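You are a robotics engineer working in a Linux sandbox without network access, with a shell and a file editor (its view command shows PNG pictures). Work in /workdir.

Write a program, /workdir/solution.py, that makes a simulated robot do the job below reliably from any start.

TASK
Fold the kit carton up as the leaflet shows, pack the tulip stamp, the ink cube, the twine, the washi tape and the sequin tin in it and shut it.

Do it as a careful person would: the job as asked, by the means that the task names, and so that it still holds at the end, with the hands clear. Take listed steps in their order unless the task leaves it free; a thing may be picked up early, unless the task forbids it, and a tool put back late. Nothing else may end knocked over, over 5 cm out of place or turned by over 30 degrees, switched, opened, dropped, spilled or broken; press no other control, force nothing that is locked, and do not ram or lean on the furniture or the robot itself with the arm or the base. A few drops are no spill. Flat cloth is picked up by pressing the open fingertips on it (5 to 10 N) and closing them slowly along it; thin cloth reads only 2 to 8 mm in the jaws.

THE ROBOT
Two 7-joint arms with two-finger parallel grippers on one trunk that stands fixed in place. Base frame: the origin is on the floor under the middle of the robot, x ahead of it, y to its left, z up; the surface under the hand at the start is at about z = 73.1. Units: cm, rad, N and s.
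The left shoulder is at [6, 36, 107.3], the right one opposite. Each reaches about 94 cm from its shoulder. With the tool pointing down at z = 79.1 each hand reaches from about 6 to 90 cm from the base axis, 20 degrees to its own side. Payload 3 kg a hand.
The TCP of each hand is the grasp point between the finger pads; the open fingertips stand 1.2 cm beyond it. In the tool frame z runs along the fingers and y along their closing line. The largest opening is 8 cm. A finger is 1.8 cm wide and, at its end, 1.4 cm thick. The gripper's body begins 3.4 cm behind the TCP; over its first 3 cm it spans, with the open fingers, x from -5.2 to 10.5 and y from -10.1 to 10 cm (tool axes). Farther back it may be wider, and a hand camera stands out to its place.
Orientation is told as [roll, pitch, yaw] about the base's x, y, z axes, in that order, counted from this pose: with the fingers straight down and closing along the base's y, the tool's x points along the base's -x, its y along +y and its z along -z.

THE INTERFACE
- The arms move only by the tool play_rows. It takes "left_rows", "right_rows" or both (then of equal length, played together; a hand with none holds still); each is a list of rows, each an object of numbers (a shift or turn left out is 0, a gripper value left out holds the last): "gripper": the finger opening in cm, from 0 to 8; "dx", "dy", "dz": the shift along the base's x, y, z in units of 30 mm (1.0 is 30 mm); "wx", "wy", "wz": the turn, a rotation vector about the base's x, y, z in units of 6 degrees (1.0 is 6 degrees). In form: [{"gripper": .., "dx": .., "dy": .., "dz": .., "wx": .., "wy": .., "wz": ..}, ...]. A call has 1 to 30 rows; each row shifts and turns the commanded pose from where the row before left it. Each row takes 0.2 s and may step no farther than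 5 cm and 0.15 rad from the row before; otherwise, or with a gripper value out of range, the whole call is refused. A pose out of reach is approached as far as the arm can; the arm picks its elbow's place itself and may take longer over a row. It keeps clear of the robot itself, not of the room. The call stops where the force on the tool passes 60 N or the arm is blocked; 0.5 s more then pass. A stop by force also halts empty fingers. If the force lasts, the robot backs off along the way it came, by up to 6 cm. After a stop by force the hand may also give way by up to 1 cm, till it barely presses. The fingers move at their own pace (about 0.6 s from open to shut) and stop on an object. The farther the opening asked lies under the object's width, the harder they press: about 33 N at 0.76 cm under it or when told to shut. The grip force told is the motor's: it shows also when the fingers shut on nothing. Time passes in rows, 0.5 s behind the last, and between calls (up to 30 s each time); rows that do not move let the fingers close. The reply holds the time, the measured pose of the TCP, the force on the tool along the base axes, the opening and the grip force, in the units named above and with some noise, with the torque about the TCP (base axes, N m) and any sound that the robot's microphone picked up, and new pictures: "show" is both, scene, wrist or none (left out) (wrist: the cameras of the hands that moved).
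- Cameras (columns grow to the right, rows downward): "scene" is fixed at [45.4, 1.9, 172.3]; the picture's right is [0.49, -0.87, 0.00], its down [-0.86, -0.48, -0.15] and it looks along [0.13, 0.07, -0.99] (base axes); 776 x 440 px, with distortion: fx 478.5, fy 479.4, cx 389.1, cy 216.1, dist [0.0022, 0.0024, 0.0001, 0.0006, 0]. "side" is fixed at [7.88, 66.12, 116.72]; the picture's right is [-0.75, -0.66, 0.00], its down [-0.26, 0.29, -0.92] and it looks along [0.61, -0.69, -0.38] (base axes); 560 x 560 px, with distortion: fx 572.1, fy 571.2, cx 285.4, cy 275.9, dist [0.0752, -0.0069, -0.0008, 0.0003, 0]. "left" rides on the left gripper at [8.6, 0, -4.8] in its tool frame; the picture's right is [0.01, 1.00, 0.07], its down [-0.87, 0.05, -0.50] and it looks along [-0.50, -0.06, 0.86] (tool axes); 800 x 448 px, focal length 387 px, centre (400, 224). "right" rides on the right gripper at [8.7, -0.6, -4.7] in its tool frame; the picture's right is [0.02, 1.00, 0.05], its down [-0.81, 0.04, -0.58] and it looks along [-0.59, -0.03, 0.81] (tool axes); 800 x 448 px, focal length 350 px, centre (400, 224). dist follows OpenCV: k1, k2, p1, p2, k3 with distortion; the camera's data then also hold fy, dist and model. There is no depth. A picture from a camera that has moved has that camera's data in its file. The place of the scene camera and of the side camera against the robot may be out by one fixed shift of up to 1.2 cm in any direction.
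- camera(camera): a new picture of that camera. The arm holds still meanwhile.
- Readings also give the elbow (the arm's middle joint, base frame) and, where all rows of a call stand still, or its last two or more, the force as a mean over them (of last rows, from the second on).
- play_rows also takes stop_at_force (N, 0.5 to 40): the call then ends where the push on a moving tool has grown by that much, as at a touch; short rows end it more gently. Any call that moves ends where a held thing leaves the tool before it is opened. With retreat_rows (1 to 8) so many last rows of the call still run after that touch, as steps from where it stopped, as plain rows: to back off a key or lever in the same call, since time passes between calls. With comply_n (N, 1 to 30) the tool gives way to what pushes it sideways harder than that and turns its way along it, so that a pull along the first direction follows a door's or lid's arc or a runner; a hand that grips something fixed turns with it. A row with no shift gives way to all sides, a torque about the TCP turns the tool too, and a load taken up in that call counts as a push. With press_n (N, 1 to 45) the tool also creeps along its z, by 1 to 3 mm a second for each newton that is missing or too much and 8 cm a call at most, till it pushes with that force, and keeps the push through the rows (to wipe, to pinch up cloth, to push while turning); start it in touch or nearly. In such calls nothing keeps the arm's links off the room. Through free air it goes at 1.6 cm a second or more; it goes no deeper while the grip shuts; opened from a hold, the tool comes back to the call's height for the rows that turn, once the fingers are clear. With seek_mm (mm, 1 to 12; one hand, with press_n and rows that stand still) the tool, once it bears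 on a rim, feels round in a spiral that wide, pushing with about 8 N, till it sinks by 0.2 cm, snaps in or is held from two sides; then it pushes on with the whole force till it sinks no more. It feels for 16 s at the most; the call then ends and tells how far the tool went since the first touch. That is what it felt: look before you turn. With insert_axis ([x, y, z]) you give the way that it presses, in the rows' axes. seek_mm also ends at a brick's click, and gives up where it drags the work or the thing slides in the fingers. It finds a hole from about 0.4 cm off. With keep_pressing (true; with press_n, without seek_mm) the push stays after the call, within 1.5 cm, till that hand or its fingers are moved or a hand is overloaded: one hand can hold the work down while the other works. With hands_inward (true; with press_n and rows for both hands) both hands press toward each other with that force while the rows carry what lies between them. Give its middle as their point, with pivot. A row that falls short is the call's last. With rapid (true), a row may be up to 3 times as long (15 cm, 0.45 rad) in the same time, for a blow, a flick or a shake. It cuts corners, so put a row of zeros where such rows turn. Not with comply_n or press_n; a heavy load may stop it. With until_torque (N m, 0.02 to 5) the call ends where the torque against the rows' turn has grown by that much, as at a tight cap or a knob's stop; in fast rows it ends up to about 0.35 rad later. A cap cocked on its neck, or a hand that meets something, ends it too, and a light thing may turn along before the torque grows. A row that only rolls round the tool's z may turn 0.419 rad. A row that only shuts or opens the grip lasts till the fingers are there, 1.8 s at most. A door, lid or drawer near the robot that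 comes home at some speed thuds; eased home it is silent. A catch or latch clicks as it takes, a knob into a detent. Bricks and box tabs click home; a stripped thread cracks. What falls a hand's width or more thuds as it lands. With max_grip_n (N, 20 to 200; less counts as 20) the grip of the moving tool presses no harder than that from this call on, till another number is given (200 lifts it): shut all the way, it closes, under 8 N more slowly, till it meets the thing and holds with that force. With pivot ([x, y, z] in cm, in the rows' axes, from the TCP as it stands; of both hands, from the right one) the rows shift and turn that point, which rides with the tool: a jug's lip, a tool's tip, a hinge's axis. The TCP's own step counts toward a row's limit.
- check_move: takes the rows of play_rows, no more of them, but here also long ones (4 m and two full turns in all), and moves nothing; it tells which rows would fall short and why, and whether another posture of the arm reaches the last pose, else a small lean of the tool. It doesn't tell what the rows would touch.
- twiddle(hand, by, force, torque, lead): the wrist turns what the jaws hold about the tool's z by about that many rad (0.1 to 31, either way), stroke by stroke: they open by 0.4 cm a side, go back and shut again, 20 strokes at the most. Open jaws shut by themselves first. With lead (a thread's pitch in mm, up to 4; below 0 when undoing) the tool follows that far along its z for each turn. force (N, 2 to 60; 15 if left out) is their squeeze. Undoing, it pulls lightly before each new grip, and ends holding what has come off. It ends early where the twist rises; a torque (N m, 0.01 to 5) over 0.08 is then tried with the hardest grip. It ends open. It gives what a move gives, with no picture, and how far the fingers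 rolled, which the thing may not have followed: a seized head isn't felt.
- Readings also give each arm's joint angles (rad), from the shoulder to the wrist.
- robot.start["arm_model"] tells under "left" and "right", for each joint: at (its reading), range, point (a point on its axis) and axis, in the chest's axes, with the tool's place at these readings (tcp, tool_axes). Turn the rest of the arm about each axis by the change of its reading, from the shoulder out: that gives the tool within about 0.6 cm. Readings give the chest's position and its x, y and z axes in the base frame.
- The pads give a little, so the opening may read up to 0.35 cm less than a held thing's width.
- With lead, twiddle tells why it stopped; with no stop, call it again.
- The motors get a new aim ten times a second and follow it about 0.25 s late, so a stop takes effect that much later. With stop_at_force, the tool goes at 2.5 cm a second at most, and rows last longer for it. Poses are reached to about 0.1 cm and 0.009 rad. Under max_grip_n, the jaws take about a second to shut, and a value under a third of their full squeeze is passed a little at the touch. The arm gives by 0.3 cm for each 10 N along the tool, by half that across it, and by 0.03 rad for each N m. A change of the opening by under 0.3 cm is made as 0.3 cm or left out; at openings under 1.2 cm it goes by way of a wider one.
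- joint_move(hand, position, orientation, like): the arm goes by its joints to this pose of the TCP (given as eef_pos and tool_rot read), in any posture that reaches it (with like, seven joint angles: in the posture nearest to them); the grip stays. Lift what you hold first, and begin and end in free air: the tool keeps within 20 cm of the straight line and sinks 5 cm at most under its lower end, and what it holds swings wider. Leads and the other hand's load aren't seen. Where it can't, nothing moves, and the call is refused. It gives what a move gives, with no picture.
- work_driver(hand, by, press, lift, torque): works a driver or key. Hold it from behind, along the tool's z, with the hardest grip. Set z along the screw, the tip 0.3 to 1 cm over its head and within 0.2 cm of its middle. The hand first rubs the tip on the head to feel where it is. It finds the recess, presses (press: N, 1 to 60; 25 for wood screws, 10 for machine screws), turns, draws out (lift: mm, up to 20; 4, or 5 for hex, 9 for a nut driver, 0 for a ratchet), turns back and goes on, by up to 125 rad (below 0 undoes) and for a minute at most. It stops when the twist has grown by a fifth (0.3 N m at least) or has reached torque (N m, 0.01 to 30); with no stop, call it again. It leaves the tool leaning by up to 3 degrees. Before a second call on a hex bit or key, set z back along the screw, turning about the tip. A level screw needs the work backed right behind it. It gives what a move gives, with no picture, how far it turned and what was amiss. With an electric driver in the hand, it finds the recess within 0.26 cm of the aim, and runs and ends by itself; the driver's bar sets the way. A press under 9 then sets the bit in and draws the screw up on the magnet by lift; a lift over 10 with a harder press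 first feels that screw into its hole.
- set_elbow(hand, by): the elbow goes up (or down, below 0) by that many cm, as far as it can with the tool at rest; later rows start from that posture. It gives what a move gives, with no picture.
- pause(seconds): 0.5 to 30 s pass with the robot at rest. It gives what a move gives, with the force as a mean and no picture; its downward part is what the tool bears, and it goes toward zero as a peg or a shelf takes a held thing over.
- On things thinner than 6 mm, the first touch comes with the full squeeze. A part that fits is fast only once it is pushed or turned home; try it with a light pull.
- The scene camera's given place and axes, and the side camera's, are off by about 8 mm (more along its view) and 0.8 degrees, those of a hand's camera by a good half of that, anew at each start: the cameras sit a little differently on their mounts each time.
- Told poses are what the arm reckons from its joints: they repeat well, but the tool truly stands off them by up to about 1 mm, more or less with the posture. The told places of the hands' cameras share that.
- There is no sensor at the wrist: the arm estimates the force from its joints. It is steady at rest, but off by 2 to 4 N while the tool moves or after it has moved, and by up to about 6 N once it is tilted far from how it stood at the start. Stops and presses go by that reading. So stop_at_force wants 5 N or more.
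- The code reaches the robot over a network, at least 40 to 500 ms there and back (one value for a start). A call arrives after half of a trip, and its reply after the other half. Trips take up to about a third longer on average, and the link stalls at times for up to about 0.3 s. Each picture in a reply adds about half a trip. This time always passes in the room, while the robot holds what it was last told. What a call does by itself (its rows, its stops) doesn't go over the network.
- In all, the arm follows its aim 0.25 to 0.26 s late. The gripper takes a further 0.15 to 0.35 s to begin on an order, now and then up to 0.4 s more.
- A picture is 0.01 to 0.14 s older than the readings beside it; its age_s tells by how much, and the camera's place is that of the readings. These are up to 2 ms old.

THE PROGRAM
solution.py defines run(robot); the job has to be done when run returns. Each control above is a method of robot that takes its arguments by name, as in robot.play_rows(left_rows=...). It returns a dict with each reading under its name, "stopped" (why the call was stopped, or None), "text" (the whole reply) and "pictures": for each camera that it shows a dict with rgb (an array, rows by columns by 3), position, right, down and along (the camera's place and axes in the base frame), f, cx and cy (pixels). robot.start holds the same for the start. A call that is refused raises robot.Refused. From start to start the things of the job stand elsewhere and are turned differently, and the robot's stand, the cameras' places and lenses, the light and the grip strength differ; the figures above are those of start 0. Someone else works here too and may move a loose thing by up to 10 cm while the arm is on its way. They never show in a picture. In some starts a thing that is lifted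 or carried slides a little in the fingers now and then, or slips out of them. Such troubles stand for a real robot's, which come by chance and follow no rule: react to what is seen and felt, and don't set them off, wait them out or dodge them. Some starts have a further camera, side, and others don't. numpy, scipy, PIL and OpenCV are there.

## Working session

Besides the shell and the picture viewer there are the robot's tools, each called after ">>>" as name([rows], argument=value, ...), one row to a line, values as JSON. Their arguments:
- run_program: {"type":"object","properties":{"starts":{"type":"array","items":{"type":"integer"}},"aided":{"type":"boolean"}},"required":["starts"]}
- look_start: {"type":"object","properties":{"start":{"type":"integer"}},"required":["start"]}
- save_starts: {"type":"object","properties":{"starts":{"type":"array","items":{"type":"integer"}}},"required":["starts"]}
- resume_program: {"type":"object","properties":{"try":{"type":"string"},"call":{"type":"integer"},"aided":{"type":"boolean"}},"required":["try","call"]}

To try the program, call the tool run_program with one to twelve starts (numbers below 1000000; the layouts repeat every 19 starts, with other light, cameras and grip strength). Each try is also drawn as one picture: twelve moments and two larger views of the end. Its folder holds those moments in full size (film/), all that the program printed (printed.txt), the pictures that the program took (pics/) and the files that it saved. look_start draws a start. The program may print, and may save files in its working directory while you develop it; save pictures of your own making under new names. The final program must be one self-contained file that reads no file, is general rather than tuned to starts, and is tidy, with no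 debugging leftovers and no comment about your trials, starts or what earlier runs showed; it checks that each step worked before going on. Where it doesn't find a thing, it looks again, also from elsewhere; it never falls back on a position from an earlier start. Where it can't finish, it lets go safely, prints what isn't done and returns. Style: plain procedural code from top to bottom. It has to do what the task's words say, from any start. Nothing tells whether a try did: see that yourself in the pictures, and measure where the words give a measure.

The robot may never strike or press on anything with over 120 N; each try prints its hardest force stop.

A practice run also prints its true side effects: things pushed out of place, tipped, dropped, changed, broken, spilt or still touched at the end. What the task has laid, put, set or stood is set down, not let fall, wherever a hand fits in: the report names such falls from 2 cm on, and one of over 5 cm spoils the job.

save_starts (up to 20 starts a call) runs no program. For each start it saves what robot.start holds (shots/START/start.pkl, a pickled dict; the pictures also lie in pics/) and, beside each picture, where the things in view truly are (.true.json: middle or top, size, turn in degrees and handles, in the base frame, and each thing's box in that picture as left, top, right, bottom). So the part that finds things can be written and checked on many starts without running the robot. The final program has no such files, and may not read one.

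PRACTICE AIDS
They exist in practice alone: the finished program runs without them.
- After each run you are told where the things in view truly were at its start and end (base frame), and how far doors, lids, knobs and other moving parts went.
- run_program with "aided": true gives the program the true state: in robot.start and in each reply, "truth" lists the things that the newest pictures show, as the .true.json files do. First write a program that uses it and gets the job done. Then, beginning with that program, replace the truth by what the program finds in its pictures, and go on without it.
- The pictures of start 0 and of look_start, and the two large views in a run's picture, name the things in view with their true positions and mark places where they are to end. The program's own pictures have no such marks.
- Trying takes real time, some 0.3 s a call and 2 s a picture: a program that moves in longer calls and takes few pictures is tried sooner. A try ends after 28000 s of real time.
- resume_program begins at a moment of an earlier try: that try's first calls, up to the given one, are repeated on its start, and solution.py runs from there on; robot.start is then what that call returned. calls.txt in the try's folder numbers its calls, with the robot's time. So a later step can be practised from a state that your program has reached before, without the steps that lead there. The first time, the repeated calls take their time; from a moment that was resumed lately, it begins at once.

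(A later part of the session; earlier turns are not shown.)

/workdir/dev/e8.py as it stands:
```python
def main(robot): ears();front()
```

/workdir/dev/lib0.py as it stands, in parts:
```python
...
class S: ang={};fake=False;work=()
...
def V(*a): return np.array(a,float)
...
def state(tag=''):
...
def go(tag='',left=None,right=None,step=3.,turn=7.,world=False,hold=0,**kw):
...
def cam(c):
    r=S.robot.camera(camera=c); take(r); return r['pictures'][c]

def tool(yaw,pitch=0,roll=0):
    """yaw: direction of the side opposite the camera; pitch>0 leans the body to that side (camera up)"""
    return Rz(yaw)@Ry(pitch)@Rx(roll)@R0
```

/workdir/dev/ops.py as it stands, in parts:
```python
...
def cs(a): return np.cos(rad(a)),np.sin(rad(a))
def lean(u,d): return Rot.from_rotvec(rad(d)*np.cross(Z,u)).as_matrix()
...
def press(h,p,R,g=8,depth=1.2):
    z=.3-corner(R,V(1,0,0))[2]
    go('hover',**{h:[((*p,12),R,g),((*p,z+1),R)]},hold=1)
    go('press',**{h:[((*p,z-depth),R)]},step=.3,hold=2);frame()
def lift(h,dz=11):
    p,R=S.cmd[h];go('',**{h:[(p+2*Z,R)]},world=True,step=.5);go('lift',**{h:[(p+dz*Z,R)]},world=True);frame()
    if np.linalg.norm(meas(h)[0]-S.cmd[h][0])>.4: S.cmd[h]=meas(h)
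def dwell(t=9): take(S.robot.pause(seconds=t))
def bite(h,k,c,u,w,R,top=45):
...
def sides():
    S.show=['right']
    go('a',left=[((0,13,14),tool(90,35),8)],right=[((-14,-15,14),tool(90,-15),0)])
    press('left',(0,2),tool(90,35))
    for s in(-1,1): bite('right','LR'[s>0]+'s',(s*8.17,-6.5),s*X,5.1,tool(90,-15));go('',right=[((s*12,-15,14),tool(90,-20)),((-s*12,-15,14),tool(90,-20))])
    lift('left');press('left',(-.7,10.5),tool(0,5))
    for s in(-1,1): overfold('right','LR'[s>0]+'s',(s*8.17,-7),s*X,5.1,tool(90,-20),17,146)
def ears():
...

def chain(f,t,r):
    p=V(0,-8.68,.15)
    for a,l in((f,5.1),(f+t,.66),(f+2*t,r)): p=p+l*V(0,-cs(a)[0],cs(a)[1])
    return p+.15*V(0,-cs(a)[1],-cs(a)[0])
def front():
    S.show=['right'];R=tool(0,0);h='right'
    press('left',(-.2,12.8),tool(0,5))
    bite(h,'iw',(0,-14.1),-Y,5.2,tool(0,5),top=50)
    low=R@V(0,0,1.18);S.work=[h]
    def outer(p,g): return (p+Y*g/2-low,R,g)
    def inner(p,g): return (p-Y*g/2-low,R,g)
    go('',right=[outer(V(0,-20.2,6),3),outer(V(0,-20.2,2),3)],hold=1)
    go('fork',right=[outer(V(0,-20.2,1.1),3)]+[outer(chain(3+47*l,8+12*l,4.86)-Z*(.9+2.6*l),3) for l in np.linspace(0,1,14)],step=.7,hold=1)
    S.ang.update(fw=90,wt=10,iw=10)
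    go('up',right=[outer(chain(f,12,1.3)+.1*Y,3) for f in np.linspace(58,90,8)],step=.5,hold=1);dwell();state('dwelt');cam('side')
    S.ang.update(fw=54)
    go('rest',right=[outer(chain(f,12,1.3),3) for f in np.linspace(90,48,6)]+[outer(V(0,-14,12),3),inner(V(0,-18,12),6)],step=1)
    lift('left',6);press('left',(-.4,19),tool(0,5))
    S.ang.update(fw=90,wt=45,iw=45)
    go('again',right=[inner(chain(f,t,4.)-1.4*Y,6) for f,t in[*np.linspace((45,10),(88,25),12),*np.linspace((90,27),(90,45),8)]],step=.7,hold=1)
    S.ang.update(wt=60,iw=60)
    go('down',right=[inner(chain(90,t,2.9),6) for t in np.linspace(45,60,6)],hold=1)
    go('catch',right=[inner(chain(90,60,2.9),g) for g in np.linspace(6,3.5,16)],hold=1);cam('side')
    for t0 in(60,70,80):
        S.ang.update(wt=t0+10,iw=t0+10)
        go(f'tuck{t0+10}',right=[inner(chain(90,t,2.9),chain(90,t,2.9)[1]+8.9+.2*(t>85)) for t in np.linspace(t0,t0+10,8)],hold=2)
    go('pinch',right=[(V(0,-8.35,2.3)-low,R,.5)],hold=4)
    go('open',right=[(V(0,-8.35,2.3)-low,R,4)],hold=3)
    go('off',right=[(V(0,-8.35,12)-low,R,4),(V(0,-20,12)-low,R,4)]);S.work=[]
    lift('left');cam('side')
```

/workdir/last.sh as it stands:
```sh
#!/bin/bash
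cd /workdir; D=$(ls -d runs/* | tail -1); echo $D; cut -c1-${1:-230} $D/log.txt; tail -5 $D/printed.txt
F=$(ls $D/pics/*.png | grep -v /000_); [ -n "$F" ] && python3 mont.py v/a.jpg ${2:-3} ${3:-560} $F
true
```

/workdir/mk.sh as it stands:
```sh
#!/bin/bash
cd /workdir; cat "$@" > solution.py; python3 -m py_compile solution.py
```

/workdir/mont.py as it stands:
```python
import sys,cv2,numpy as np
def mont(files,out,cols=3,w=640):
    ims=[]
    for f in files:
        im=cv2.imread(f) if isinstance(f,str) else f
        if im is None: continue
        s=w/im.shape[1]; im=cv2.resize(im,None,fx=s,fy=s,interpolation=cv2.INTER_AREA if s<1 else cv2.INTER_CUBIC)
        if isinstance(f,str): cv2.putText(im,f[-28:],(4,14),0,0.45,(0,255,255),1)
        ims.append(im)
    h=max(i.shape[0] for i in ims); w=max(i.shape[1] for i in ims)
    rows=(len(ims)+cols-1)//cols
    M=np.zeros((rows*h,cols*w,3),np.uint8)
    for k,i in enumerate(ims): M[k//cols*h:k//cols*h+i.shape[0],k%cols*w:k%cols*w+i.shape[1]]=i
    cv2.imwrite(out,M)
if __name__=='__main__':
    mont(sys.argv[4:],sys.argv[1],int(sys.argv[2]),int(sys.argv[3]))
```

View /workdir/v/a.jpg

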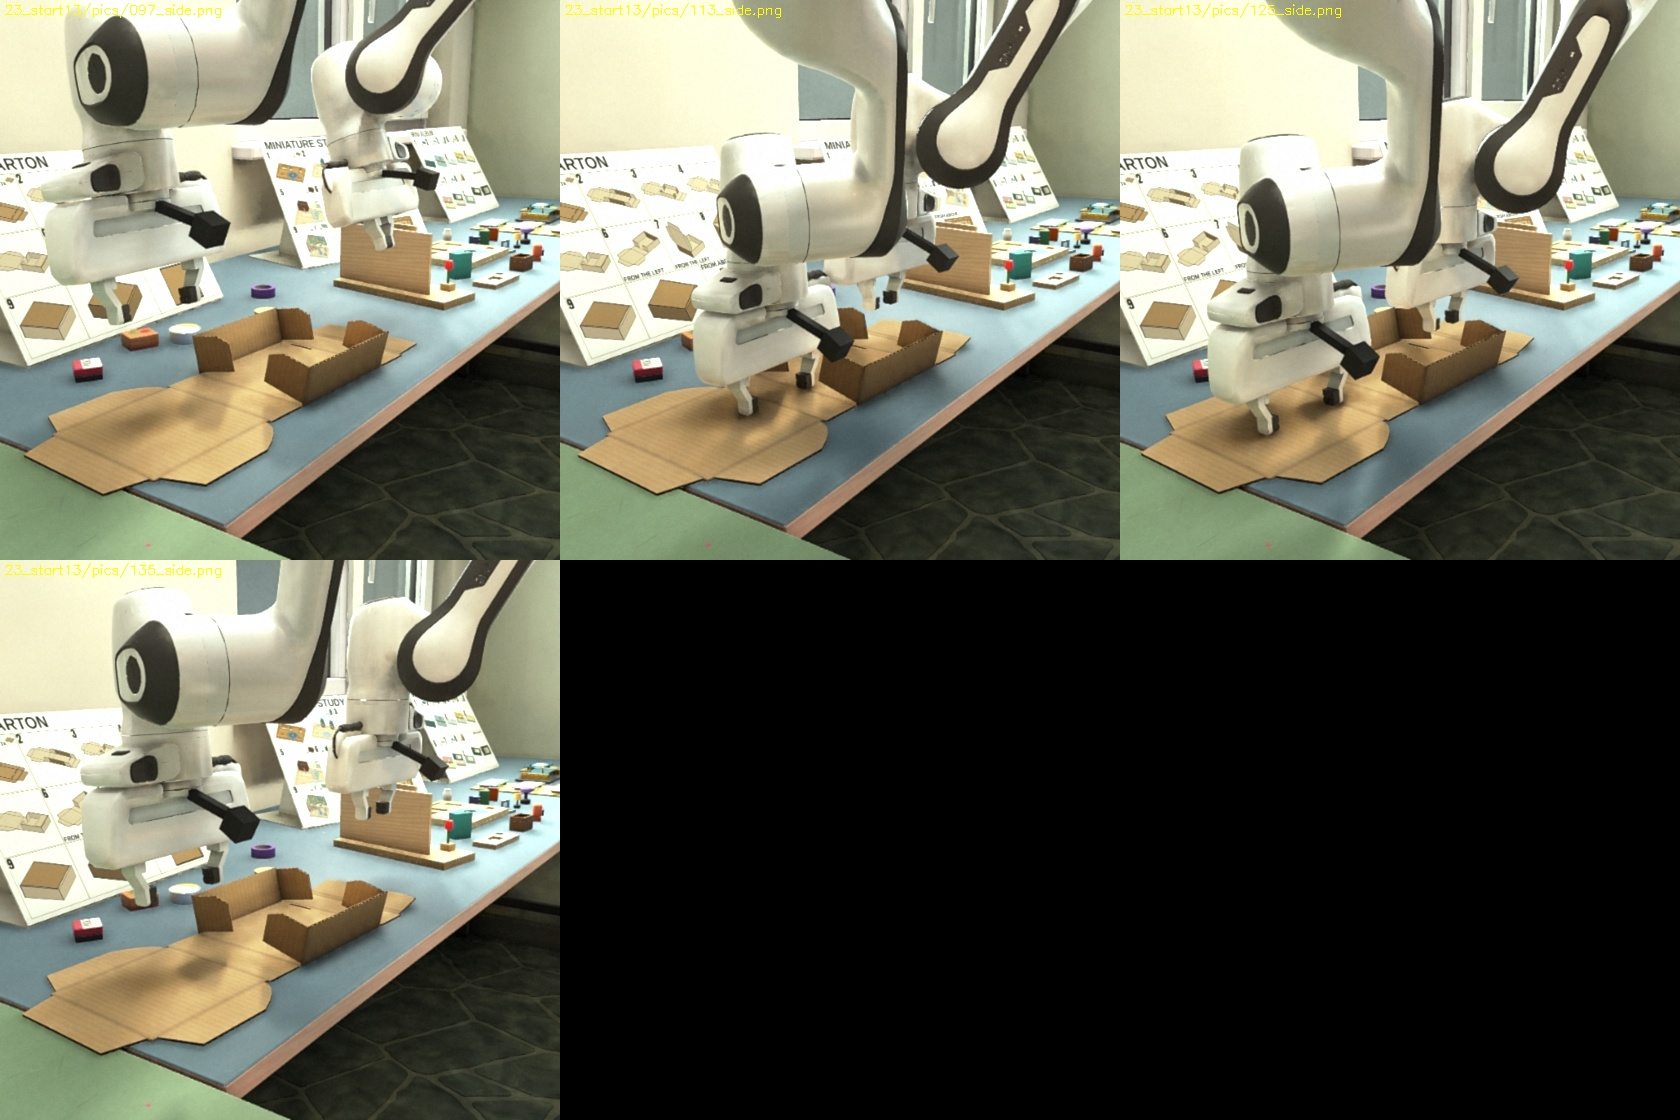

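```bash
cd /workdir && python3 - <<'E'
s=open('dev/ops.py').read()
s=s.replace("tool(0,5),top=50)","tool(0,5),top=80)")
s=s.replace("def outer(p,g): return (p+Y*g/2-low,R,g)","Q=lean(-Y,12)@R\n    def outer(p,g): return (p-Q@V(0,-g/2,1.18),Q,g)")
s=s.replace("chain(3+47*l,8+12*l,4.86)-Z*(.9+2.6*l)","chain(50*l,15+8*l,4.86)-Q@V(0,0,-1.3-2*l)").replace("chain(f,12,1.3)","chain(f,15,1.5)")
open('dev/ops.py','w').write(s)
E
echo "def main(robot): sides();ears();front()" > dev/e8.py;./mk.sh dev/lib0.py dev/ops.py dev/e8.py; python3 dev/fake.py 13 | tail -n +12 | grep -v "^[a-z0-9.]* card(0.[012], 'lbody'"; echo "def main(robot): front()" > dev/e8.py; ./mk.sh dev/lib0.py dev/ops.py dev/e8.py; grep -n -B1 -A1 camera runs/023_start13/calls.txt | head -3
```

```text
67-67 234.9 s play_rows
68:68 235.2 s camera
69-69 237.6 s play_rows
```

>>> resume_program(try="023_start13", call=67, aided=true)

```text
start 13: the program ran to its end; ended at 327 s after 33 calls; force stops 0; side effects: none; picture: runs/024_start13/film.png
truly, at the start (base frame, cm): kit carton middle [57.2, -1.3, 73.4], turned -9.0 degrees; tulip stamp middle [81.4, 0.3, 74.3], turned 153.0 degrees; kit carton inside top [57.3, -1.1, 73.6], turned -9.0 degrees; ink cube middle [78.8, 13.1, 74.2], turned -39.0 degrees; twine middle [71.6, -18.4, 74.3], turned -81.0 degrees; washi tape middle [80.9, -32.5, 74.1], turned 16.0 degrees; sequin tin middle [77.4, -5.0, 74.2], turned -159.0 degrees; kit carton lid middle [60.6, 20.4, 73.4], turned to 0.0 degrees (shut 90.0, open 0.0); kit carton back wall middle [58.9, 9.8, 73.4], turned to -0.0 degrees (shut 90.0, open 0.0); kit carton left lid wing middle [51.0, 22.2, 73.4], turned to 0.0 degrees (shut 90.0, open 0.0); kit carton left back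 ear middle [48.4, 11.4, 73.4], turned to 0.0 degrees (shut 90.0, open 0.0); kit carton right lid wing middle [70.2, 19.3, 73.4], turned to 0.0 degrees (shut 90.0, open 0.0); kit carton lid flap middle [62.1, 30.5, 73.4], turned to 0.0 degrees (shut 90.0, open 0.0); kit carton right back ear middle [69.5, 8.2, 73.4], turned to 0.0 degrees (shut 90.0, open 0.0); kit carton inner wall middle [54.7, -18.0, 73.4], turned to 0.0 degrees (shut 90.0, open 0.0); kit carton wall top middle [55.1, -15.2, 73.4], turned to -0.0 degrees (shut 90.0, open 0.0)
truly, at the end (base frame, cm): kit carton middle [57.5, -1.3, 73.4], turned -8.0 degrees; tulip stamp middle [81.4, 0.3, 74.3], turned 153.0 degrees; kit carton inside top [57.5, -1.2, 73.6], turned -8.0 degrees; ink cube middle [78.8, 13.1, 74.2], turned -39.0 degrees; twine middle [71.6, -18.4, 74.3], turned -81.0 degrees; washi tape middle [80.9, -32.5, 74.1], turned 16.0 degrees; sequin tin middle [77.4, -5.0, 74.2], turned -159.0 degrees; kit carton inner wall middle [55.2, -17.0, 75.9], turned to 3.3 degrees (shut 90.0, open 0.0); kit carton lid middle [60.7, 20.3, 73.4], turned to 0.0 degrees (shut 90.0, open 0.0); kit carton back wall middle [59.2, 9.8, 73.4], turned to 0.0 degrees (shut 90.0, open 0.0); kit carton wall top middle [55.5, -15.2, 73.7], turned to 47.5 degrees (shut 90.0, open 0.0); kit carton left back ear middle [52.8, 7.7, 76.6], turned to 90.2 degrees (shut 90.0, open 0.0); kit carton left lid wing middle [51.2, 22.1, 73.4], turned to 0.1 degrees (shut 90.0, open 0.0); kit carton right back ear middle [64.6, 5.9, 76.5], turned to 92.3 degrees (shut 90.0, open 0.0); kit carton right lid wing middle [70.4, 19.3, 73.4], turned to 0.1 degrees (shut 90.0, open 0.0); kit carton front wall middle [55.9, -12.5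, 73.4], turned to -0.0 degrees (shut 90.0, open 0.0)
truly, parts that move: kit carton lid turns from 90 (shut) to 0 (open) degrees: 0 at the start, 0 to 0 on the way, 0 at the end; kit carton back wall turns from 90 (shut) to 0 (open) degrees: -0 at the start, -0.1 to 2.4 on the way, 0 at the end; kit carton left lid wing turns from 90 (shut) to 0 (open) degrees: 0 at the start, 0 to 0.1 on the way, 0.1 at the end; kit carton left back ear turns from 90 (shut) to 0 (open) degrees: 0 at the start, -1 to 153.2 on the way, 90.2 at the end; kit carton right lid wing turns from 90 (shut) to 0 (open) degrees: 0 at the start, 0 to 0.1 on the way, 0.1 at the end; kit carton lid flap turns from 90 (shut) to 0 (open) degrees: 0 at the start, 0 to 0 on the way, 0 at the end; kit carton right back ear turns from 90 (shut) to 0 (open) degrees: 0 at the start, -1.1 to 153.3 on the way, 92.3 at the end; kit carton inner wall turns from 90 (shut) to 0 (open) degrees: 0 at the start, 0 to 15.4 on the way, 3.3 at the end
```

```bash
cd /workdir && ./last.sh 200 3 500 | grep -v '^over\|^hover\|^dwelt\|^swept\|^lift'
```

```text
runs/024_start13
press t241 n3 R[-0.01,-22.01,13.98] F[-2,0,-1] g0.0 C[0.3,-0.2,0.1] y0 t0 Ls=77 Rs=78 Lbe=90 Rbe=92
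pre0.7 t247 n6 R[-0.07,-20.52,1.34] F[-2,-13,3] g0.0 C[0.1,0.1,0.1] y0 t0 Lfe=90 Lbe=90 Rbe=92
b1 t249 n7 R[-0.05,-20.02,3.34] F[-1,-10,0] g0.0 C[0.2,0.3,0.1] y0 t0 Lfe=90 Lbe=90 Rbe=92 fw=3 wt=8 iw=8
b2 t258 n9 R[-0.04,-16.22,5.97] F[-2,-4,1] g0.0 C[0.2,0.3,0.1] y1 t0 Lfe=90 Rfe=92 Lbe=90 Rbe=92 wt=63 iw=15
off t260 n10 R[-0.14,-21.71,12.3] F[0,-1,-1] g0.0 C[0.2,0.1,0.1] y0 t0 Ls=77 Lbe=90 Rbe=92 wt=29 iw=4
fork t268 n12 R[-0.1,-9.86,7.82] F[2,-3,-1] g3.04 C[0.2,0.1,0.5] y1 t2 Lfe=90 Rfe=92 Lbe=90 Rbe=92 fw=13 wt=94 iw=13 bw=2
up t272 n13 R[-0.09,-6.49,8.85] F[0,-1,-1] g3.01 C[0.2,0.1,0.1] y1 t0 Lfe=90 Rfe=92 Lbe=90 Rbe=92 wt=48 iw=3
rest t288 n16 R[-0.15,-20.92,13.29] F[0,0,-1] g6.01 C[0.2,0.1,0.1] y1 t0 Ls=77 Lbe=90 Rbe=92 wt=48 iw=3
press t295 n20 R[-0.34,-20.99,13.29] F[-2,1,1] g6.01 C[0.3,0.0,0.1] y0 t0 Lbe=90 Rbe=92 wt=48 iw=3
again t303 n22 R[-0.1,-8.58,7.16] F[-1,-2,0] g6.01 C[0.0,0.0,0.1] y0 t0 Lfe=90 Rfe=92 wt=48 iw=3
down t305 n23 R[-0.13,-8.44,5.53] F[-2,0,0] g6.01 C[0.0,0.0,0.1] y0 t0 Lfe=90 Rfe=92 wt=48 iw=3
catch t310 n24 R[-0.15,-7.26,5.51] F[0,-1,-1] g3.41 C[0.0,0.0,0.1] y0 t0 Lfe=90 Rfe=92 wt=48 iw=3
tuck70 t313 n26 R[-0.17,-7.47,4.63] F[-2,0,0] g2.79 C[0.0,0.0,0.1] y0 t0 Lfe=90 Rfe=92 wt=48 iw=3
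tuck80 t316 n27 R[-0.16,-7.84,3.92] F[0,0,0] g2.01 C[0.0,0.0,0.1] y0 t0 Lfe=90 Rfe=92 wt=48 iw=3
tuck90 t318 n28 R[-0.2,-8.45,3.64] F[-2,1,1] g1.4 C[0.0,0.0,0.1] y0 t0 Lfe=90 Rfe=92 wt=48 iw=3
pinch t320 n29 R[-0.17,-8.39,3.56] F[-1,0,-1] g0.4 C[0.0,0.0,0.1] y0 t0 Lfe=90 Rfe=92 wt=48 iw=3
open t322 n30 R[-0.14,-8.33,3.6] F[-1,0,-1] g4.0 C[0.0,0.0,0.1] y0 t0 Lfe=90 Rfe=92 wt=48 iw=3
off t325 n31 R[-0.18,-19.94,13.14] F[0,-1,-1] g4.0 C[0.0,0.0,0.1] y0 t0 Lbe=90 Rbe=92 wt=48 iw=3
```

View /workdir/v/a.jpg

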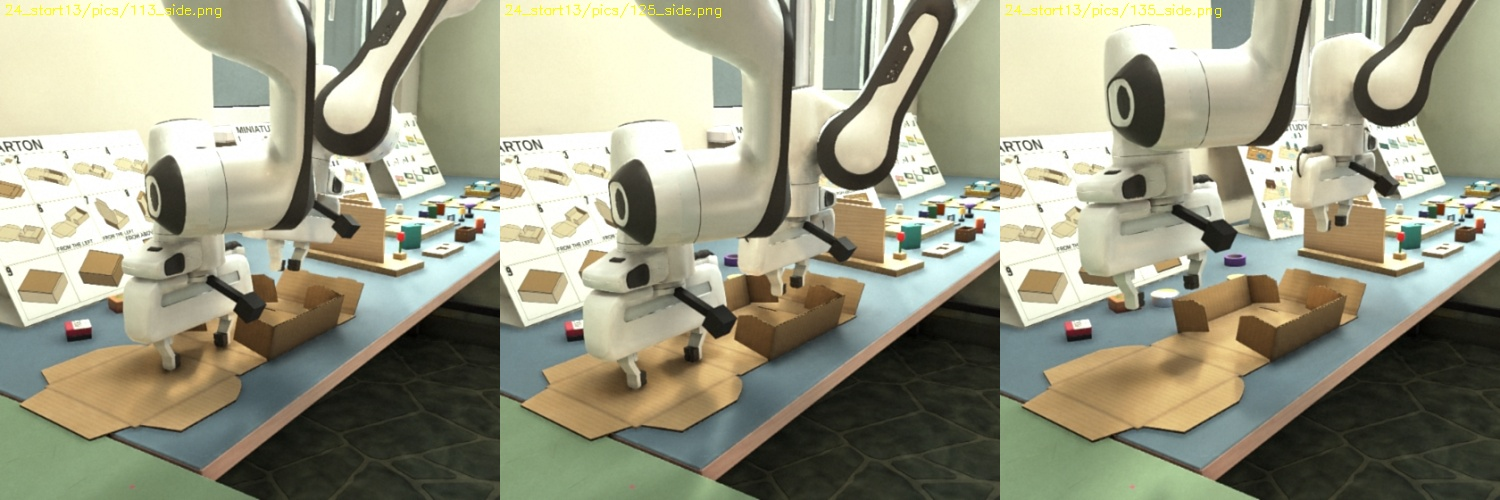

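```bash
cd /workdir && python3 - <<'E'
s=open('dev/ops.py').read()
a=s.index("def chain(")
s=s[:a]+'''def chain(f,t,r):
    p=V(0,-8.68,.15)
    for a,l in((f,5.1),(f+min(t-8,92),.66),(f+t,r)): p=p+l*V(0,-cs(a)[0],cs(a)[1])
    return p+.15*V(0,-cs(a)[1],-cs(a)[0])
def front():
    S.show=['right'];R=tool(0,0);h='right'
    press('left',(-.2,11.5),tool(0,5))
    bite(h,'wt',(0,-13.9),-Y,5.4,tool(0,5),top=62)
    S.work=[h]
    def face(p,l=2): Q=lean(-Y,l)@R;return (p-Q@V(0,1.4,1.18),Q,0)
    def inner(p,g): return (p-Y*g/2+1.18*Z,R,g)
    def P(f,t=42):
        e=chain(f,t,4.86)
        return face(e-1.3*Z+.2*Y if f+t<88 else chain(f,t,3.56)+.2*Y,2+max(0,f-46)*.35)
    go('',right=[face(V(0,-20.2,6)),face(V(0,-20.2,2))],hold=1)
    go('b3',right=[face(V(0,-20.2,.7))]+[P(0,t) for t in(22,28,35)]+[P(f) for f in np.linspace(3,46,10)],step=.7,hold=1)
    S.ang.update(fw=90,wt=34,iw=8)
    go('up',right=[P(f) for f in np.linspace(50,91,12)],step=.7,hold=1);dwell();state('dwelt');cam('side')
    S.ang.update(fw=54,wt=20,iw=3)
    go('rest',right=[P(f,t) for f,t in np.linspace((90,42),(45,18),8)]+[face(V(0,-17,12)),inner(V(0,-18,12),6)],step=1)
    lift('left',6);press('left',(-.4,19),tool(0,5))
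def front2():
    S.show=['right'];R=tool(0,0);h='right';S.work=[h]
    def inner(p,g): return (p-Y*g/2+1.18*Z,R,g)
    S.ang.update(fw=90,wt=80,iw=10)
    go('again',right=[inner(chain(f,t,3.7)-1.4*Y,6) for f,t in np.linspace((42,18),(90,45),14)],step=.7,hold=1)
    go('level',right=[inner(chain(91,t,3.7)-1.4*Y,6) for t in np.linspace(50,90,10)],step=.7,hold=1)
    S.ang.update(wt=90,iw=30);r=2.5
    go('down',right=[inner(chain(91,t,r),6) for t in np.linspace(93,120,6)],hold=1)
    go('catch',right=[inner(chain(90,120,r),g) for g in np.linspace(6,3.2,16)],hold=1);cam('side')
    for t0 in(120,140,160):
        S.ang.update(iw=t0-70)
        go(f'tuck{t0+20}',right=[inner(chain(90,t,r),chain(90,t,r)[1]+8.9+.2*(t>170)) for t in np.linspace(t0,t0+20,8)],hold=2)
    go('pinch',right=[(V(0,-8.35,3.9),R,.5)],hold=4)
    go('open',right=[(V(0,-8.35,3.9),R,4)],hold=3)
    go('off',right=[(V(0,-8.35,13),R,4),(V(0,-20,13),R,4)]);S.work=[]
    lift('left');cam('side');S.ang.update(Ls=90,Rs=90,Lfe=90,Rfe=90)
'''
open('dev/ops.py','w').write(s)
E
echo "def main(robot): sides();ears();front();front2()" > dev/e8.py;./mk.sh dev/lib0.py dev/ops.py dev/e8.py; python3 dev/fake.py 13 | tail -n +12 | grep -v "^[a-z0-9.]* card(0.[012], 'lbody'"; echo "def main(robot): front();front2()" > dev/e8.py; ./mk.sh dev/lib0.py dev/ops.py dev/e8.py
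```

```text
(no output)
```

>>> resume_program(try="023_start13", call=67, aided=true)

```text
start 13: the program ran to its end; ended at 383 s after 35 calls; force stops 0; side effects: none; picture: runs/025_start13/film.png
truly, at the start (base frame, cm): kit carton middle [57.2, -1.3, 73.4], turned -9.0 degrees; tulip stamp middle [81.4, 0.3, 74.3], turned 153.0 degrees; kit carton inside top [57.3, -1.1, 73.6], turned -9.0 degrees; ink cube middle [78.8, 13.1, 74.2], turned -39.0 degrees; twine middle [71.6, -18.4, 74.3], turned -81.0 degrees; washi tape middle [80.9, -32.5, 74.1], turned 16.0 degrees; sequin tin middle [77.4, -5.0, 74.2], turned -159.0 degrees; kit carton lid middle [60.6, 20.4, 73.4], turned to 0.0 degrees (shut 90.0, open 0.0); kit carton back wall middle [58.9, 9.8, 73.4], turned to -0.0 degrees (shut 90.0, open 0.0); kit carton left lid wing middle [51.0, 22.2, 73.4], turned to 0.0 degrees (shut 90.0, open 0.0); kit carton left back ear middle [48.4, 11.4, 73.4], turned to 0.0 degrees (shut 90.0, open 0.0); kit carton right lid wing middle [70.2, 19.3, 73.4], turned to 0.0 degrees (shut 90.0, open 0.0); kit carton lid flap middle [62.1, 30.5, 73.4], turned to 0.0 degrees (shut 90.0, open 0.0); kit carton right back ear middle [69.5, 8.2, 73.4], turned to 0.0 degrees (shut 90.0, open 0.0); kit carton inner wall middle [54.7, -18.0, 73.4], turned to 0.0 degrees (shut 90.0, open 0.0); kit carton wall top middle [55.1, -15.2, 73.4], turned to -0.0 degrees (shut 90.0, open 0.0)
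truly, at the end (base frame, cm): kit carton middle [57.6, -1.3, 73.4], turned -8.0 degrees; tulip stamp middle [81.4, 0.3, 74.3], turned 153.0 degrees; kit carton inside top [57.6, -1.2, 73.6], turned -8.0 degrees; ink cube middle [78.8, 13.1, 74.2], turned -39.0 degrees; twine middle [71.6, -18.4, 74.3], turned -81.0 degrees; washi tape middle [80.9, -32.5, 74.1], turned 16.0 degrees; sequin tin middle [77.4, -5.0, 74.2], turned -159.0 degrees; kit carton inner wall middle [56.0, -11.8, 80.5], turned to 14.6 degrees (shut 90.0, open 0.0); kit carton lid middle [60.8, 20.4, 73.4], turned to 0.0 degrees (shut 90.0, open 0.0); kit carton wall top middle [55.9, -12.8, 77.9], turned to 44.4 degrees (shut 90.0, open 0.0); kit carton back wall middle [59.2, 9.8, 73.4], turned to -0.0 degrees (shut 90.0, open 0.0); kit carton left back ear middle [53.2, 7.7, 76.4], turned to 90.2 degrees (shut 90.0, open 0.0); kit carton front wall middle [56.1, -11.4, 75.5], turned to 53.6 degrees (shut 90.0, open 0.0); kit carton left lid wing middle [51.3, 22.1, 73.4], turned to 0.1 degrees (shut 90.0, open 0.0); kit carton right back ear middle [64.4, 6.0, 76.4], turned to 92.3 degrees (shut 90.0, open 0.0); kit carton right lid wing middle [70.4, 19.3, 73.4], turned to 0.1 degrees (shut 90.0, open 0.0)
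truly, parts that move: kit carton lid turns from 90 (shut) to 0 (open) degrees: 0 at the start, 0 to 0 on the way, 0 at the end; kit carton back wall turns from 90 (shut) to 0 (open) degrees: -0 at the start, -0 to 0.3 on the way, -0 at the end; kit carton left lid wing turns from 90 (shut) to 0 (open) degrees: 0 at the start, 0 to 0.1 on the way, 0.1 at the end; kit carton left back ear turns from 90 (shut) to 0 (open) degrees: 0 at the start, 0 to 90.3 on the way, 90.2 at the end; kit carton right lid wing turns from 90 (shut) to 0 (open) degrees: 0 at the start, 0 to 0.1 on the way, 0.1 at the end; kit carton lid flap turns from 90 (shut) to 0 (open) degrees: 0 at the start, 0 to 0 on the way, 0 at the end; kit carton right back ear turns from 90 (shut) to 0 (open) degrees: 0 at the start, 0 to 92.4 on the way, 92.3 at the end; kit carton inner wall turns from 90 (shut) to 0 (open) degrees: 0 at the start, 0 to 32.4 on the way, 14.6 at the end
```

```bash
cd /workdir && ./last.sh 200 3 500 | grep -v '^over\|^hover\|^dwelt\|^swept\|^lift'
```

```text
runs/025_start13
press t240 n3 R[0.01,-22.04,13.96] F[0,2,-1] g0.0 C[0.4,-0.0,0.1] y0 t0 Ls=77 Rs=78 Lbe=90 Rbe=92
pre0.8 t247 n7 R[-0.04,-20.39,1.34] F[0,-12,0] g0.0 C[0.1,0.2,0.1] y0 t0 Lfe=90 Rfe=92 Lbe=90 Rbe=92
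b1 t249 n8 R[-0.06,-19.91,3.41] F[-1,-12,1] g0.0 C[0.2,0.3,0.1] y0 t0 Lfe=90 Rfe=92 Lbe=90 Rbe=92 fw=2 wt=10 iw=10
b2 t258 n10 R[-0.05,-17.61,5.62] F[0,-6,1] g0.0 C[0.2,0.3,0.1] y0 t0 Lfe=90 Rfe=92 Lbe=90 Rbe=92 wt=48 iw=15
off t260 n11 R[-0.19,-21.78,12.25] F[0,0,-2] g0.0 C[0.2,0.1,0.1] y0 t0 Ls=77 Rs=78 Lbe=90 Rbe=92 wt=20 iw=3
b3 t268 n13 R[-0.12,-13.88,9.2] F[-2,-3,-1] g0.0 C[0.2,0.0,0.2] y1 t0 Lfe=90 Rfe=92 Lbe=90 Rbe=92 fw=42 wt=38 iw=10
up t272 n14 R[-0.08,-7.43,9.33] F[1,-1,0] g0.0 C[0.2,0.0,0.1] y1 t0 Lfe=95 Rfe=94 Lbe=90 Rbe=92 fw=89 wt=36 iw=9
rest t287 n17 R[-0.18,-20.97,13.25] F[-2,1,1] g6.01 C[0.2,0.0,0.1] y1 t0 Ls=77 Rs=78 Lbe=90 Rbe=92 wt=21 iw=4
press t295 n21 R[-0.31,-21.15,13.24] F[-1,0,0] g6.01 C[0.3,-0.2,0.1] y-1 t0 Lbe=90 Rbe=92 wt=21 iw=4
again t303 n23 R[-0.07,-10.21,9.74] F[0,-3,0] g5.98 C[0.0,0.0,0.2] y0 t0 Lfe=99 Rfe=99 fw=92 wt=33 iw=8
level t306 n24 R[-0.05,-8.6,7.24] F[-2,-5,14] g5.92 C[0.1,0.0,0.1] y1 t0 Lfe=116 Rfe=119 fw=94 wt=51 iw=27
down t308 n25 R[0.14,-8.59,6.66] F[-4,-4,25] g5.92 C[0.2,0.1,0.1] y1 t0 Lfe=121 Rfe=120 fw=92 wt=58 iw=32
catch t312 n26 R[0.1,-7.27,6.64] F[0,-6,24] g3.16 C[0.2,0.0,0.1] y1 t0 Lfe=122 Rfe=120 fw=92 wt=63 iw=30
tuck140 t314 n28 R[0.1,-7.1,6.54] F[-3,-1,35] g2.79 C[0.2,0.0,0.1] y1 t0 Lfe=122 Rfe=121 fw=92 wt=65 iw=29
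tuck160 t341 n29 R[0.15,-7.4,6.42] F[-4,0,42] g2.39 C[0.2,0.0,0.1] y1 t0 Lfe=121 Rfe=120 fw=90 wt=71 iw=30
tuck180 t372 n30 R[0.16,-7.86,6.41] F[-6,0,49] g1.92 C[0.2,0.0,0.1] y1 t0 Lfe=113 Rfe=113 fw=88 wt=77 iw=28
pinch t374 n31 R[0.16,-7.86,6.41] F[-6,-3,50] g1.92 C[0.2,0.0,0.1] y1 t0 Lfe=112 Rfe=112 fw=88 wt=77 iw=28
open t378 n32 R[0.31,-7.71,6.97] F[-1,0,1] g4.03 C[0.3,0.0,0.1] y1 t0 Lfe=97 Rfe=97 fw=90 wt=65 iw=23
off t380 n33 R[-0.19,-20.06,13.03] F[-1,-1,-1] g4.03 C[0.1,-0.1,0.1] y0 t0 Lbe=90 Rbe=92 wt=44 iw=15
```

```bash
cd /workdir && cat > dev/lay.py <<'E'
import json,numpy as np,glob
def things(s):
    T={}
    for f in glob.glob(f'/workdir/shots/{s}/pics/*.true.json'):
        for t in json.load(open(f))['things']: T[t['name']]=t
    return T
if __name__=='__main__':
  for s in range(19):
    T=things(s);c=T['kit carton'];a=np.radians(c['yaw']);R=np.array([[np.cos(a),np.sin(a)],[-np.sin(a),np.cos(a)]])
    print(s,c['centre'],c['yaw'],*[np.round(R@(np.array(T[k]['centre'][:2])-c['centre'][:2])).astype(int).tolist() if k in T else None for k in('tulip stamp','ink cube','twine','washi tape','sequin tin')])
E
python3 dev/lay.py; sed -i 's/tool(90,-20),17,146)/tool(90,-20),17,163)/' dev/ops.py; echo "def main(robot): sides()" > dev/e8.py; ./mk.sh dev/lib0.py dev/ops.py dev/e8.py
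```

```text
0 [57.8, 1.0, 73.3] -15.0 [27, -14] [18, 35] [1, 36] [18, 5] [11, 23]
1 [62.2, -19.7, 72.1] 13.0 [23, 30] [25, 24] [25, 10] [18, 39] [18, -6]
2 [51.3, -2.3, 73.1] -19.0 [15, 25] [25, -24] [16, 17] [24, 0] [23, 31]
3 [52.2, 5.3, 72.6] 34.0 [14, -22] [-1, -37] [-3, -27] [23, -8] [29, -3]
4 [53.5, -10.4, 72.2] -5.0 [23, 1] [19, 11] [23, 16] [20, 31] [19, -7]
5 [53.2, 5.5, 72.4] -42.0 [6, 27] [26, -2] [32, -12] [22, 6] [17, 17]
6 [47.5, -15.3, 73.5] 38.0 [34, 14] [25, 6] [24, -7] [16, -17] [48, 17]
7 [50.5, -9.0, 73.9] 36.0 [12, -25] [17, -14] [35, 4] [28, 9] [19, -9]
8 [55.6, -7.4, 74.1] -3.0 [7, 33] [20, 3] [23, -4] [22, 17] [32, -18]
9 [60.9, -11.0, 72.8] 0.0 [29, 31] [24, 6] [10, 36] [23, -20] [19, 16]
10 [62.2, -15.5, 73.9] 2.0 [20, 25] [29, 33] [18, -9] [21, -4] [18, 33]
11 [62.0, -15.2, 73.3] -22.0 [-1, 41] [16, 28] [15, 9] [20, -13] [16, -6]
12 [48.6, -9.0, 73.7] -5.0 [17, 10] [21, -15] [25, -6] [33, -31] [15, 21]
13 [57.2, -1.3, 73.4] -9.0 [24, 5] [19, 18] [17, -15] [28, -27] [21, 0]
14 [56.4, -1.9, 72.9] -24.0 [23, -14] [9, 27] [11, 40] [12, 16] [22, 7]
15 [60.9, -8.4, 73.0] -10.0 [7, 34] [7, 26] [17, -9] [17, 15] [18, 9]
16 [61.0, 16.9, 72.5] -171.0 [-15, 21] [-16, 3] [-18, -6] [-18, 36] [-18, -13]
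17 [59.1, -3.4, 73.7] 37.0 [25, -6] [16, -14] [31, 14] [12, -22] [28, 8]
18 [48.1, 4.8, 72.8] -5.0 [16, 13] [19, 5] [23, -6] [17, -23] [25, 12]
```

>>> run_program(starts=[32,9,12], aided=true)

```text
start 32: the program ran to its end; ended at 119 s after 33 calls; force stops 0; side effects: kit box is still touched; kit box lid is still touched; picture: runs/026_start32/film.png
truly, at the start (base frame, cm): kit carton middle [57.2, -1.3, 73.4], turned -9.0 degrees; tulip stamp middle [81.4, 0.3, 74.3], turned 153.0 degrees; kit carton inside top [57.3, -1.1, 73.6], turned -9.0 degrees; ink cube middle [78.8, 13.1, 74.2], turned -39.0 degrees; twine middle [71.6, -18.4, 74.3], turned -81.0 degrees; washi tape middle [80.9, -32.5, 74.1], turned 16.0 degrees; sequin tin middle [77.4, -5.0, 74.2], turned -159.0 degrees; model window wall middle [62.9, -45.0, 79.6], turned -15.0 degrees; model tulip middle [51.6, -47.4, 76.9], turned -105.0 degrees; kit carton back wall middle [58.9, 9.8, 73.4], turned to -0.0 degrees (shut 90.0, open 0.0); kit carton inner wall middle [54.7, -18.0, 73.4], turned to 0.0 degrees (shut 90.0, open 0.0); kit carton lid middle [60.6, 20.4, 73.4], turned to 0.0 degrees (shut 90.0, open 0.0); kit carton wall top middle [55.1, -15.2, 73.4], turned to -0.0 degrees (shut 90.0, open 0.0); kit carton left lid wing middle [51.0, 22.2, 73.4], turned to 0.0 degrees (shut 90.0, open 0.0); kit carton left back ear middle [48.4, 11.4, 73.4], turned to 0.0 degrees (shut 90.0, open 0.0); kit carton right lid wing middle [70.2, 19.3, 73.4], turned to 0.0 degrees (shut 90.0, open 0.0)
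truly, at the end (base frame, cm): kit carton middle [57.7, -1.4, 73.4], turned -9.0 degrees; tulip stamp middle [81.4, 0.3, 74.3], turned 153.0 degrees; kit carton inside top [57.7, -1.2, 73.6], turned -9.0 degrees; ink cube middle [78.8, 13.1, 74.2], turned -39.0 degrees; twine middle [71.6, -18.4, 74.3], turned -81.0 degrees; washi tape middle [80.9, -32.5, 74.1], turned 16.0 degrees; sequin tin middle [77.4, -5.0, 74.2], turned -159.0 degrees; kit carton back wall middle [59.5, 9.7, 73.4], turned to -0.0 degrees (shut 90.0, open 0.0); kit carton left back ear middle [50.1, 10.8, 76.0], turned to -26.3 degrees (shut 90.0, open 0.0); kit carton right back ear middle [68.8, 7.8, 76.0], turned to -27.9 degrees (shut 90.0, open 0.0); kit carton right front ear middle [65.4, -13.6, 76.0], turned to -27.9 degrees (shut 90.0, open 0.0); kit carton lid middle [61.2, 20.3, 73.4], turned to 0.0 degrees (shut 90.0, open 0.0); kit carton right side middle [65.7, -2.7, 76.0], turned to 90.9 degrees (shut 90.0, open 0.0); kit carton left side middle [49.7, -0.1, 76.0], turned to 90.4 degrees (shut 90.0, open 0.0); kit carton left lid wing middle [51.7, 22.1, 73.4], turned to 0.0 degrees (shut 90.0, open 0.0); kit carton right lid wing middle [70.8, 19.1, 73.4], turned to 0.0 degrees (shut 90.0, open 0.0)
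truly, parts that move: kit carton back wall turns from 90 (shut) to 0 (open) degrees: -0 at the start, -0 to 0.3 on the way, -0 at the end; kit carton inner wall turns from 90 (shut) to 0 (open) degrees: 0 at the start, 0 to 0 on the way, -0 at the end; kit carton lid turns from 90 (shut) to 0 (open) degrees: 0 at the start, 0 to 0 on the way, 0 at the end; kit carton wall top turns from 90 (shut) to 0 (open) degrees: -0 at the start, -0 to -0 on the way, -0 at the end; kit carton left lid wing turns from 90 (shut) to 0 (open) degrees: 0 at the start, 0 to 0 on the way, 0 at the end; kit carton left back ear turns from 90 (shut) to 0 (open) degrees: 0 at the start, -50.7 to 0 on the way, -26.3 at the end; kit carton right lid wing turns from 90 (shut) to 0 (open) degrees: 0 at the start, 0 to 0 on the way, 0 at the end; kit carton left front ear turns from 90 (shut) to 0 (open) degrees: -0 at the start, -50.7 to -0 on the way, -26.3 at the end

start 9: the program ran to its end; ended at 112 s after 33 calls; force stops 0; side effects: kit box is still touched; kit box lid is still touched; picture: runs/026_start9/film.png
truly, at the start (base frame, cm): kit carton middle [60.9, -11.0, 72.8], turned 0.0 degrees; tulip stamp middle [89.4, 19.6, 73.7], turned 104.0 degrees; kit carton inside top [60.9, -10.9, 73.0], turned 0.0 degrees; ink cube middle [84.4, -5.1, 73.6], turned 10.0 degrees; twine middle [70.4, 25.3, 73.6], turned 79.0 degrees; washi tape middle [84.1, -31.5, 73.6], turned -56.0 degrees; sequin tin middle [79.7, 4.6, 73.6], turned 43.0 degrees; kit carton lid flap middle [61.2, 21.1, 72.8], turned to 0.0 degrees (shut 90.0, open 0.0); kit carton lid middle [61.1, 10.9, 72.8], turned to 0.0 degrees (shut 90.0, open 0.0); kit carton left lid wing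 middle [51.4, 11.3, 72.8], turned to 0.0 degrees (shut 90.0, open 0.0); kit carton right lid wing middle [70.8, 11.1, 72.8], turned to 0.0 degrees (shut 90.0, open 0.0); kit carton front wall middle [60.8, -22.3, 72.8], turned to -0.0 degrees (shut 90.0, open 0.0); kit carton wall top middle [60.8, -25.1, 72.8], turned to -0.0 degrees (shut 90.0, open 0.0); model window wall middle [61.0, -42.1, 79.1], turned -12.0 degrees; kit carton inner wall middle [60.7, -28.0, 72.8], turned to -0.0 degrees (shut 90.0, open 0.0); kit carton left front ear middle [50.1, -22.2, 72.8], turned to -0.0 degrees (shut 90.0, open 0.0)
truly, at the end (base frame, cm): kit carton middle [61.4, -11.3, 72.8], turned -1.0 degrees; tulip stamp middle [89.4, 19.6, 73.7], turned 104.0 degrees; kit carton inside top [61.5, -11.1, 73.0], turned -1.0 degrees; ink cube middle [84.4, -5.1, 73.6], turned 10.0 degrees; twine middle [70.4, 25.3, 73.6], turned 79.0 degrees; washi tape middle [84.1, -31.5, 73.6], turned -56.0 degrees; sequin tin middle [79.7, 4.6, 73.6], turned 43.0 degrees; kit carton back wall middle [61.6, -0.1, 72.8], turned to -0.0 degrees (shut 90.0, open 0.0); kit carton left back ear middle [51.9, -0.5, 75.5], turned to -33.3 degrees (shut 90.0, open 0.0); kit carton right back ear middle [71.0, -0.5, 75.4], turned to -28.5 degrees (shut 90.0, open 0.0); kit carton right front ear middle [70.8, -22.3, 75.4], turned to -28.5 degrees (shut 90.0, open 0.0); kit carton lid middle [61.7, 10.6, 72.8], turned to 0.0 degrees (shut 90.0, open 0.0); kit carton right side middle [69.6, -11.4, 75.4], turned to 91.0 degrees (shut 90.0, open 0.0); kit carton left side middle [53.4, -11.2, 75.4], turned to 92.3 degrees (shut 90.0, open 0.0); kit carton left lid wing middle [52.0, 11.1, 72.9], turned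 to 0.1 degrees (shut 90.0, open 0.0); kit carton right lid wing middle [71.3, 10.9, 72.9], turned to 0.1 degrees (shut 90.0, open 0.0)
truly, parts that move: kit carton lid flap turns from 90 (shut) to 0 (open) degrees: 0 at the start, 0 to 0 on the way, 0 at the end; kit carton lid turns from 90 (shut) to 0 (open) degrees: 0 at the start, 0 to 0 on the way, 0 at the end; kit carton left lid wing turns from 90 (shut) to 0 (open) degrees: 0 at the start, 0 to 0.1 on the way, 0.1 at the end; kit carton right lid wing turns from 90 (shut) to 0 (open) degrees: 0 at the start, 0 to 0.1 on the way, 0.1 at the end; kit carton front wall turns from 90 (shut) to 0 (open) degrees: -0 at the start, -0 to -0 on the way, 0 at the end; kit carton wall top turns from 90 (shut) to 0 (open) degrees: -0 at the start, -0 to -0 on the way, -0 at the end; kit carton inner wall turns from 90 (shut) to 0 (open) degrees: -0 at the start, -0 to -0 on the way, -0 at the end; kit carton left front ear turns from 90 (shut) to 0 (open) degrees: -0 at the start, -61.6 to -0 on the way, -33.3 at the end

start 12: the program ran to its end; ended at 108 s after 34 calls; force stops 0; side effects: kit box is still touched; kit box lid is still touched; picture: runs/026_start12/film.png
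truly, at the start (base frame, cm): kit carton middle [48.6, -9.0, 73.7], turned -5.0 degrees; tulip stamp middle [66.7, -0.7, 74.5], turned 62.0 degrees; kit carton inside top [48.6, -8.8, 73.8], turned -5.0 degrees; ink cube middle [68.5, -25.5, 74.5], turned -46.0 degrees; twine middle [73.1, -17.3, 74.6], turned 88.0 degrees; washi tape middle [78.7, -42.9, 74.4], turned -64.0 degrees; sequin tin middle [65.8, 10.1, 74.5], turned 70.0 degrees; kit carton back wall middle [49.5, 2.2, 73.7], turned to -0.0 degrees (shut 90.0, open 0.0); kit carton lid middle [50.4, 12.9, 73.7], turned to 0.0 degrees (shut 90.0, open 0.0); model window wall middle [55.3, -47.5, 79.7], turned 16.0 degrees; kit carton left back ear middle [38.9, 3.0, 73.7], turned to 0.0 degrees (shut 90.0, open 0.0); kit carton left lid wing middle [40.8, 14.0, 73.7], turned to 0.0 degrees (shut 90.0, open 0.0); kit carton right lid wing middle [60.1, 12.4, 73.7], turned to 0.0 degrees (shut 90.0, open 0.0); kit carton right back ear middle [60.2, 1.3, 73.7], turned to 0.0 degrees (shut 90.0, open 0.0); kit carton inner wall middle [47.2, -25.9, 73.7], turned to 0.0 degrees (shut 90.0, open 0.0); kit carton wall top middle [47.5, -23.0, 73.7], turned to -0.0 degrees (shut 90.0, open 0.0)
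truly, at the end (base frame, cm): kit carton middle [49.2, -9.1, 73.7], turned -2.0 degrees; tulip stamp middle [66.7, -0.7, 74.5], turned 62.0 degrees; kit carton inside top [49.2, -8.9, 73.8], turned -2.0 degrees; ink cube middle [68.5, -25.5, 74.5], turned -46.0 degrees; twine middle [73.1, -17.3, 74.6], turned 88.0 degrees; washi tape middle [78.7, -42.9, 74.4], turned -64.0 degrees; sequin tin middle [65.8, 10.1, 74.5], turned 70.0 degrees; kit carton back wall middle [49.7, 2.2, 73.7], turned to -0.0 degrees (shut 90.0, open 0.0); kit carton left back ear middle [40.1, 2.1, 76.3], turned to -32.9 degrees (shut 90.0, open 0.0); kit carton right back ear middle [59.0, 1.4, 76.2], turned to -24.7 degrees (shut 90.0, open 0.0); kit carton right front ear middle [58.1, -20.4, 76.2], turned to -24.7 degrees (shut 90.0, open 0.0); kit carton lid middle [50.1, 12.9, 73.7], turned to 0.0 degrees (shut 90.0, open 0.0); kit carton right side middle [57.3, -9.4, 76.3], turned to 90.0 degrees (shut 90.0, open 0.0); kit carton left side middle [41.2, -8.7, 76.3], turned to 92.2 degrees (shut 90.0, open 0.0); kit carton left lid wing middle [40.5, 13.6, 73.7], turned to 0.1 degrees (shut 90.0, open 0.0); kit carton right lid wing middle [59.8, 12.8, 73.7], turned to 0.1 degrees (shut 90.0, open 0.0)
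truly, parts that move: kit carton back wall turns from 90 (shut) to 0 (open) degrees: -0 at the start, -0 to -0 on the way, -0 at the end; kit carton lid turns from 90 (shut) to 0 (open) degrees: 0 at the start, 0 to 0 on the way, 0 at the end; kit carton left back ear turns from 90 (shut) to 0 (open) degrees: 0 at the start, -61 to 0 on the way, -32.9 at the end; kit carton left lid wing turns from 90 (shut) to 0 (open) degrees: 0 at the start, 0 to 0.1 on the way, 0.1 at the end; kit carton right lid wing turns from 90 (shut) to 0 (open) degrees: 0 at the start, 0 to 0.1 on the way, 0.1 at the end; kit carton right back ear turns from 90 (shut) to 0 (open) degrees: 0 at the start, -50.3 to 0 on the way, -24.7 at the end; kit carton inner wall turns from 90 (shut) to 0 (open) degrees: 0 at the start, 0 to 0 on the way, -0 at the end; kit carton wall top turns from 90 (shut) to 0 (open) degrees: -0 at the start, -0 to -0 on the way, -0 at the end
```

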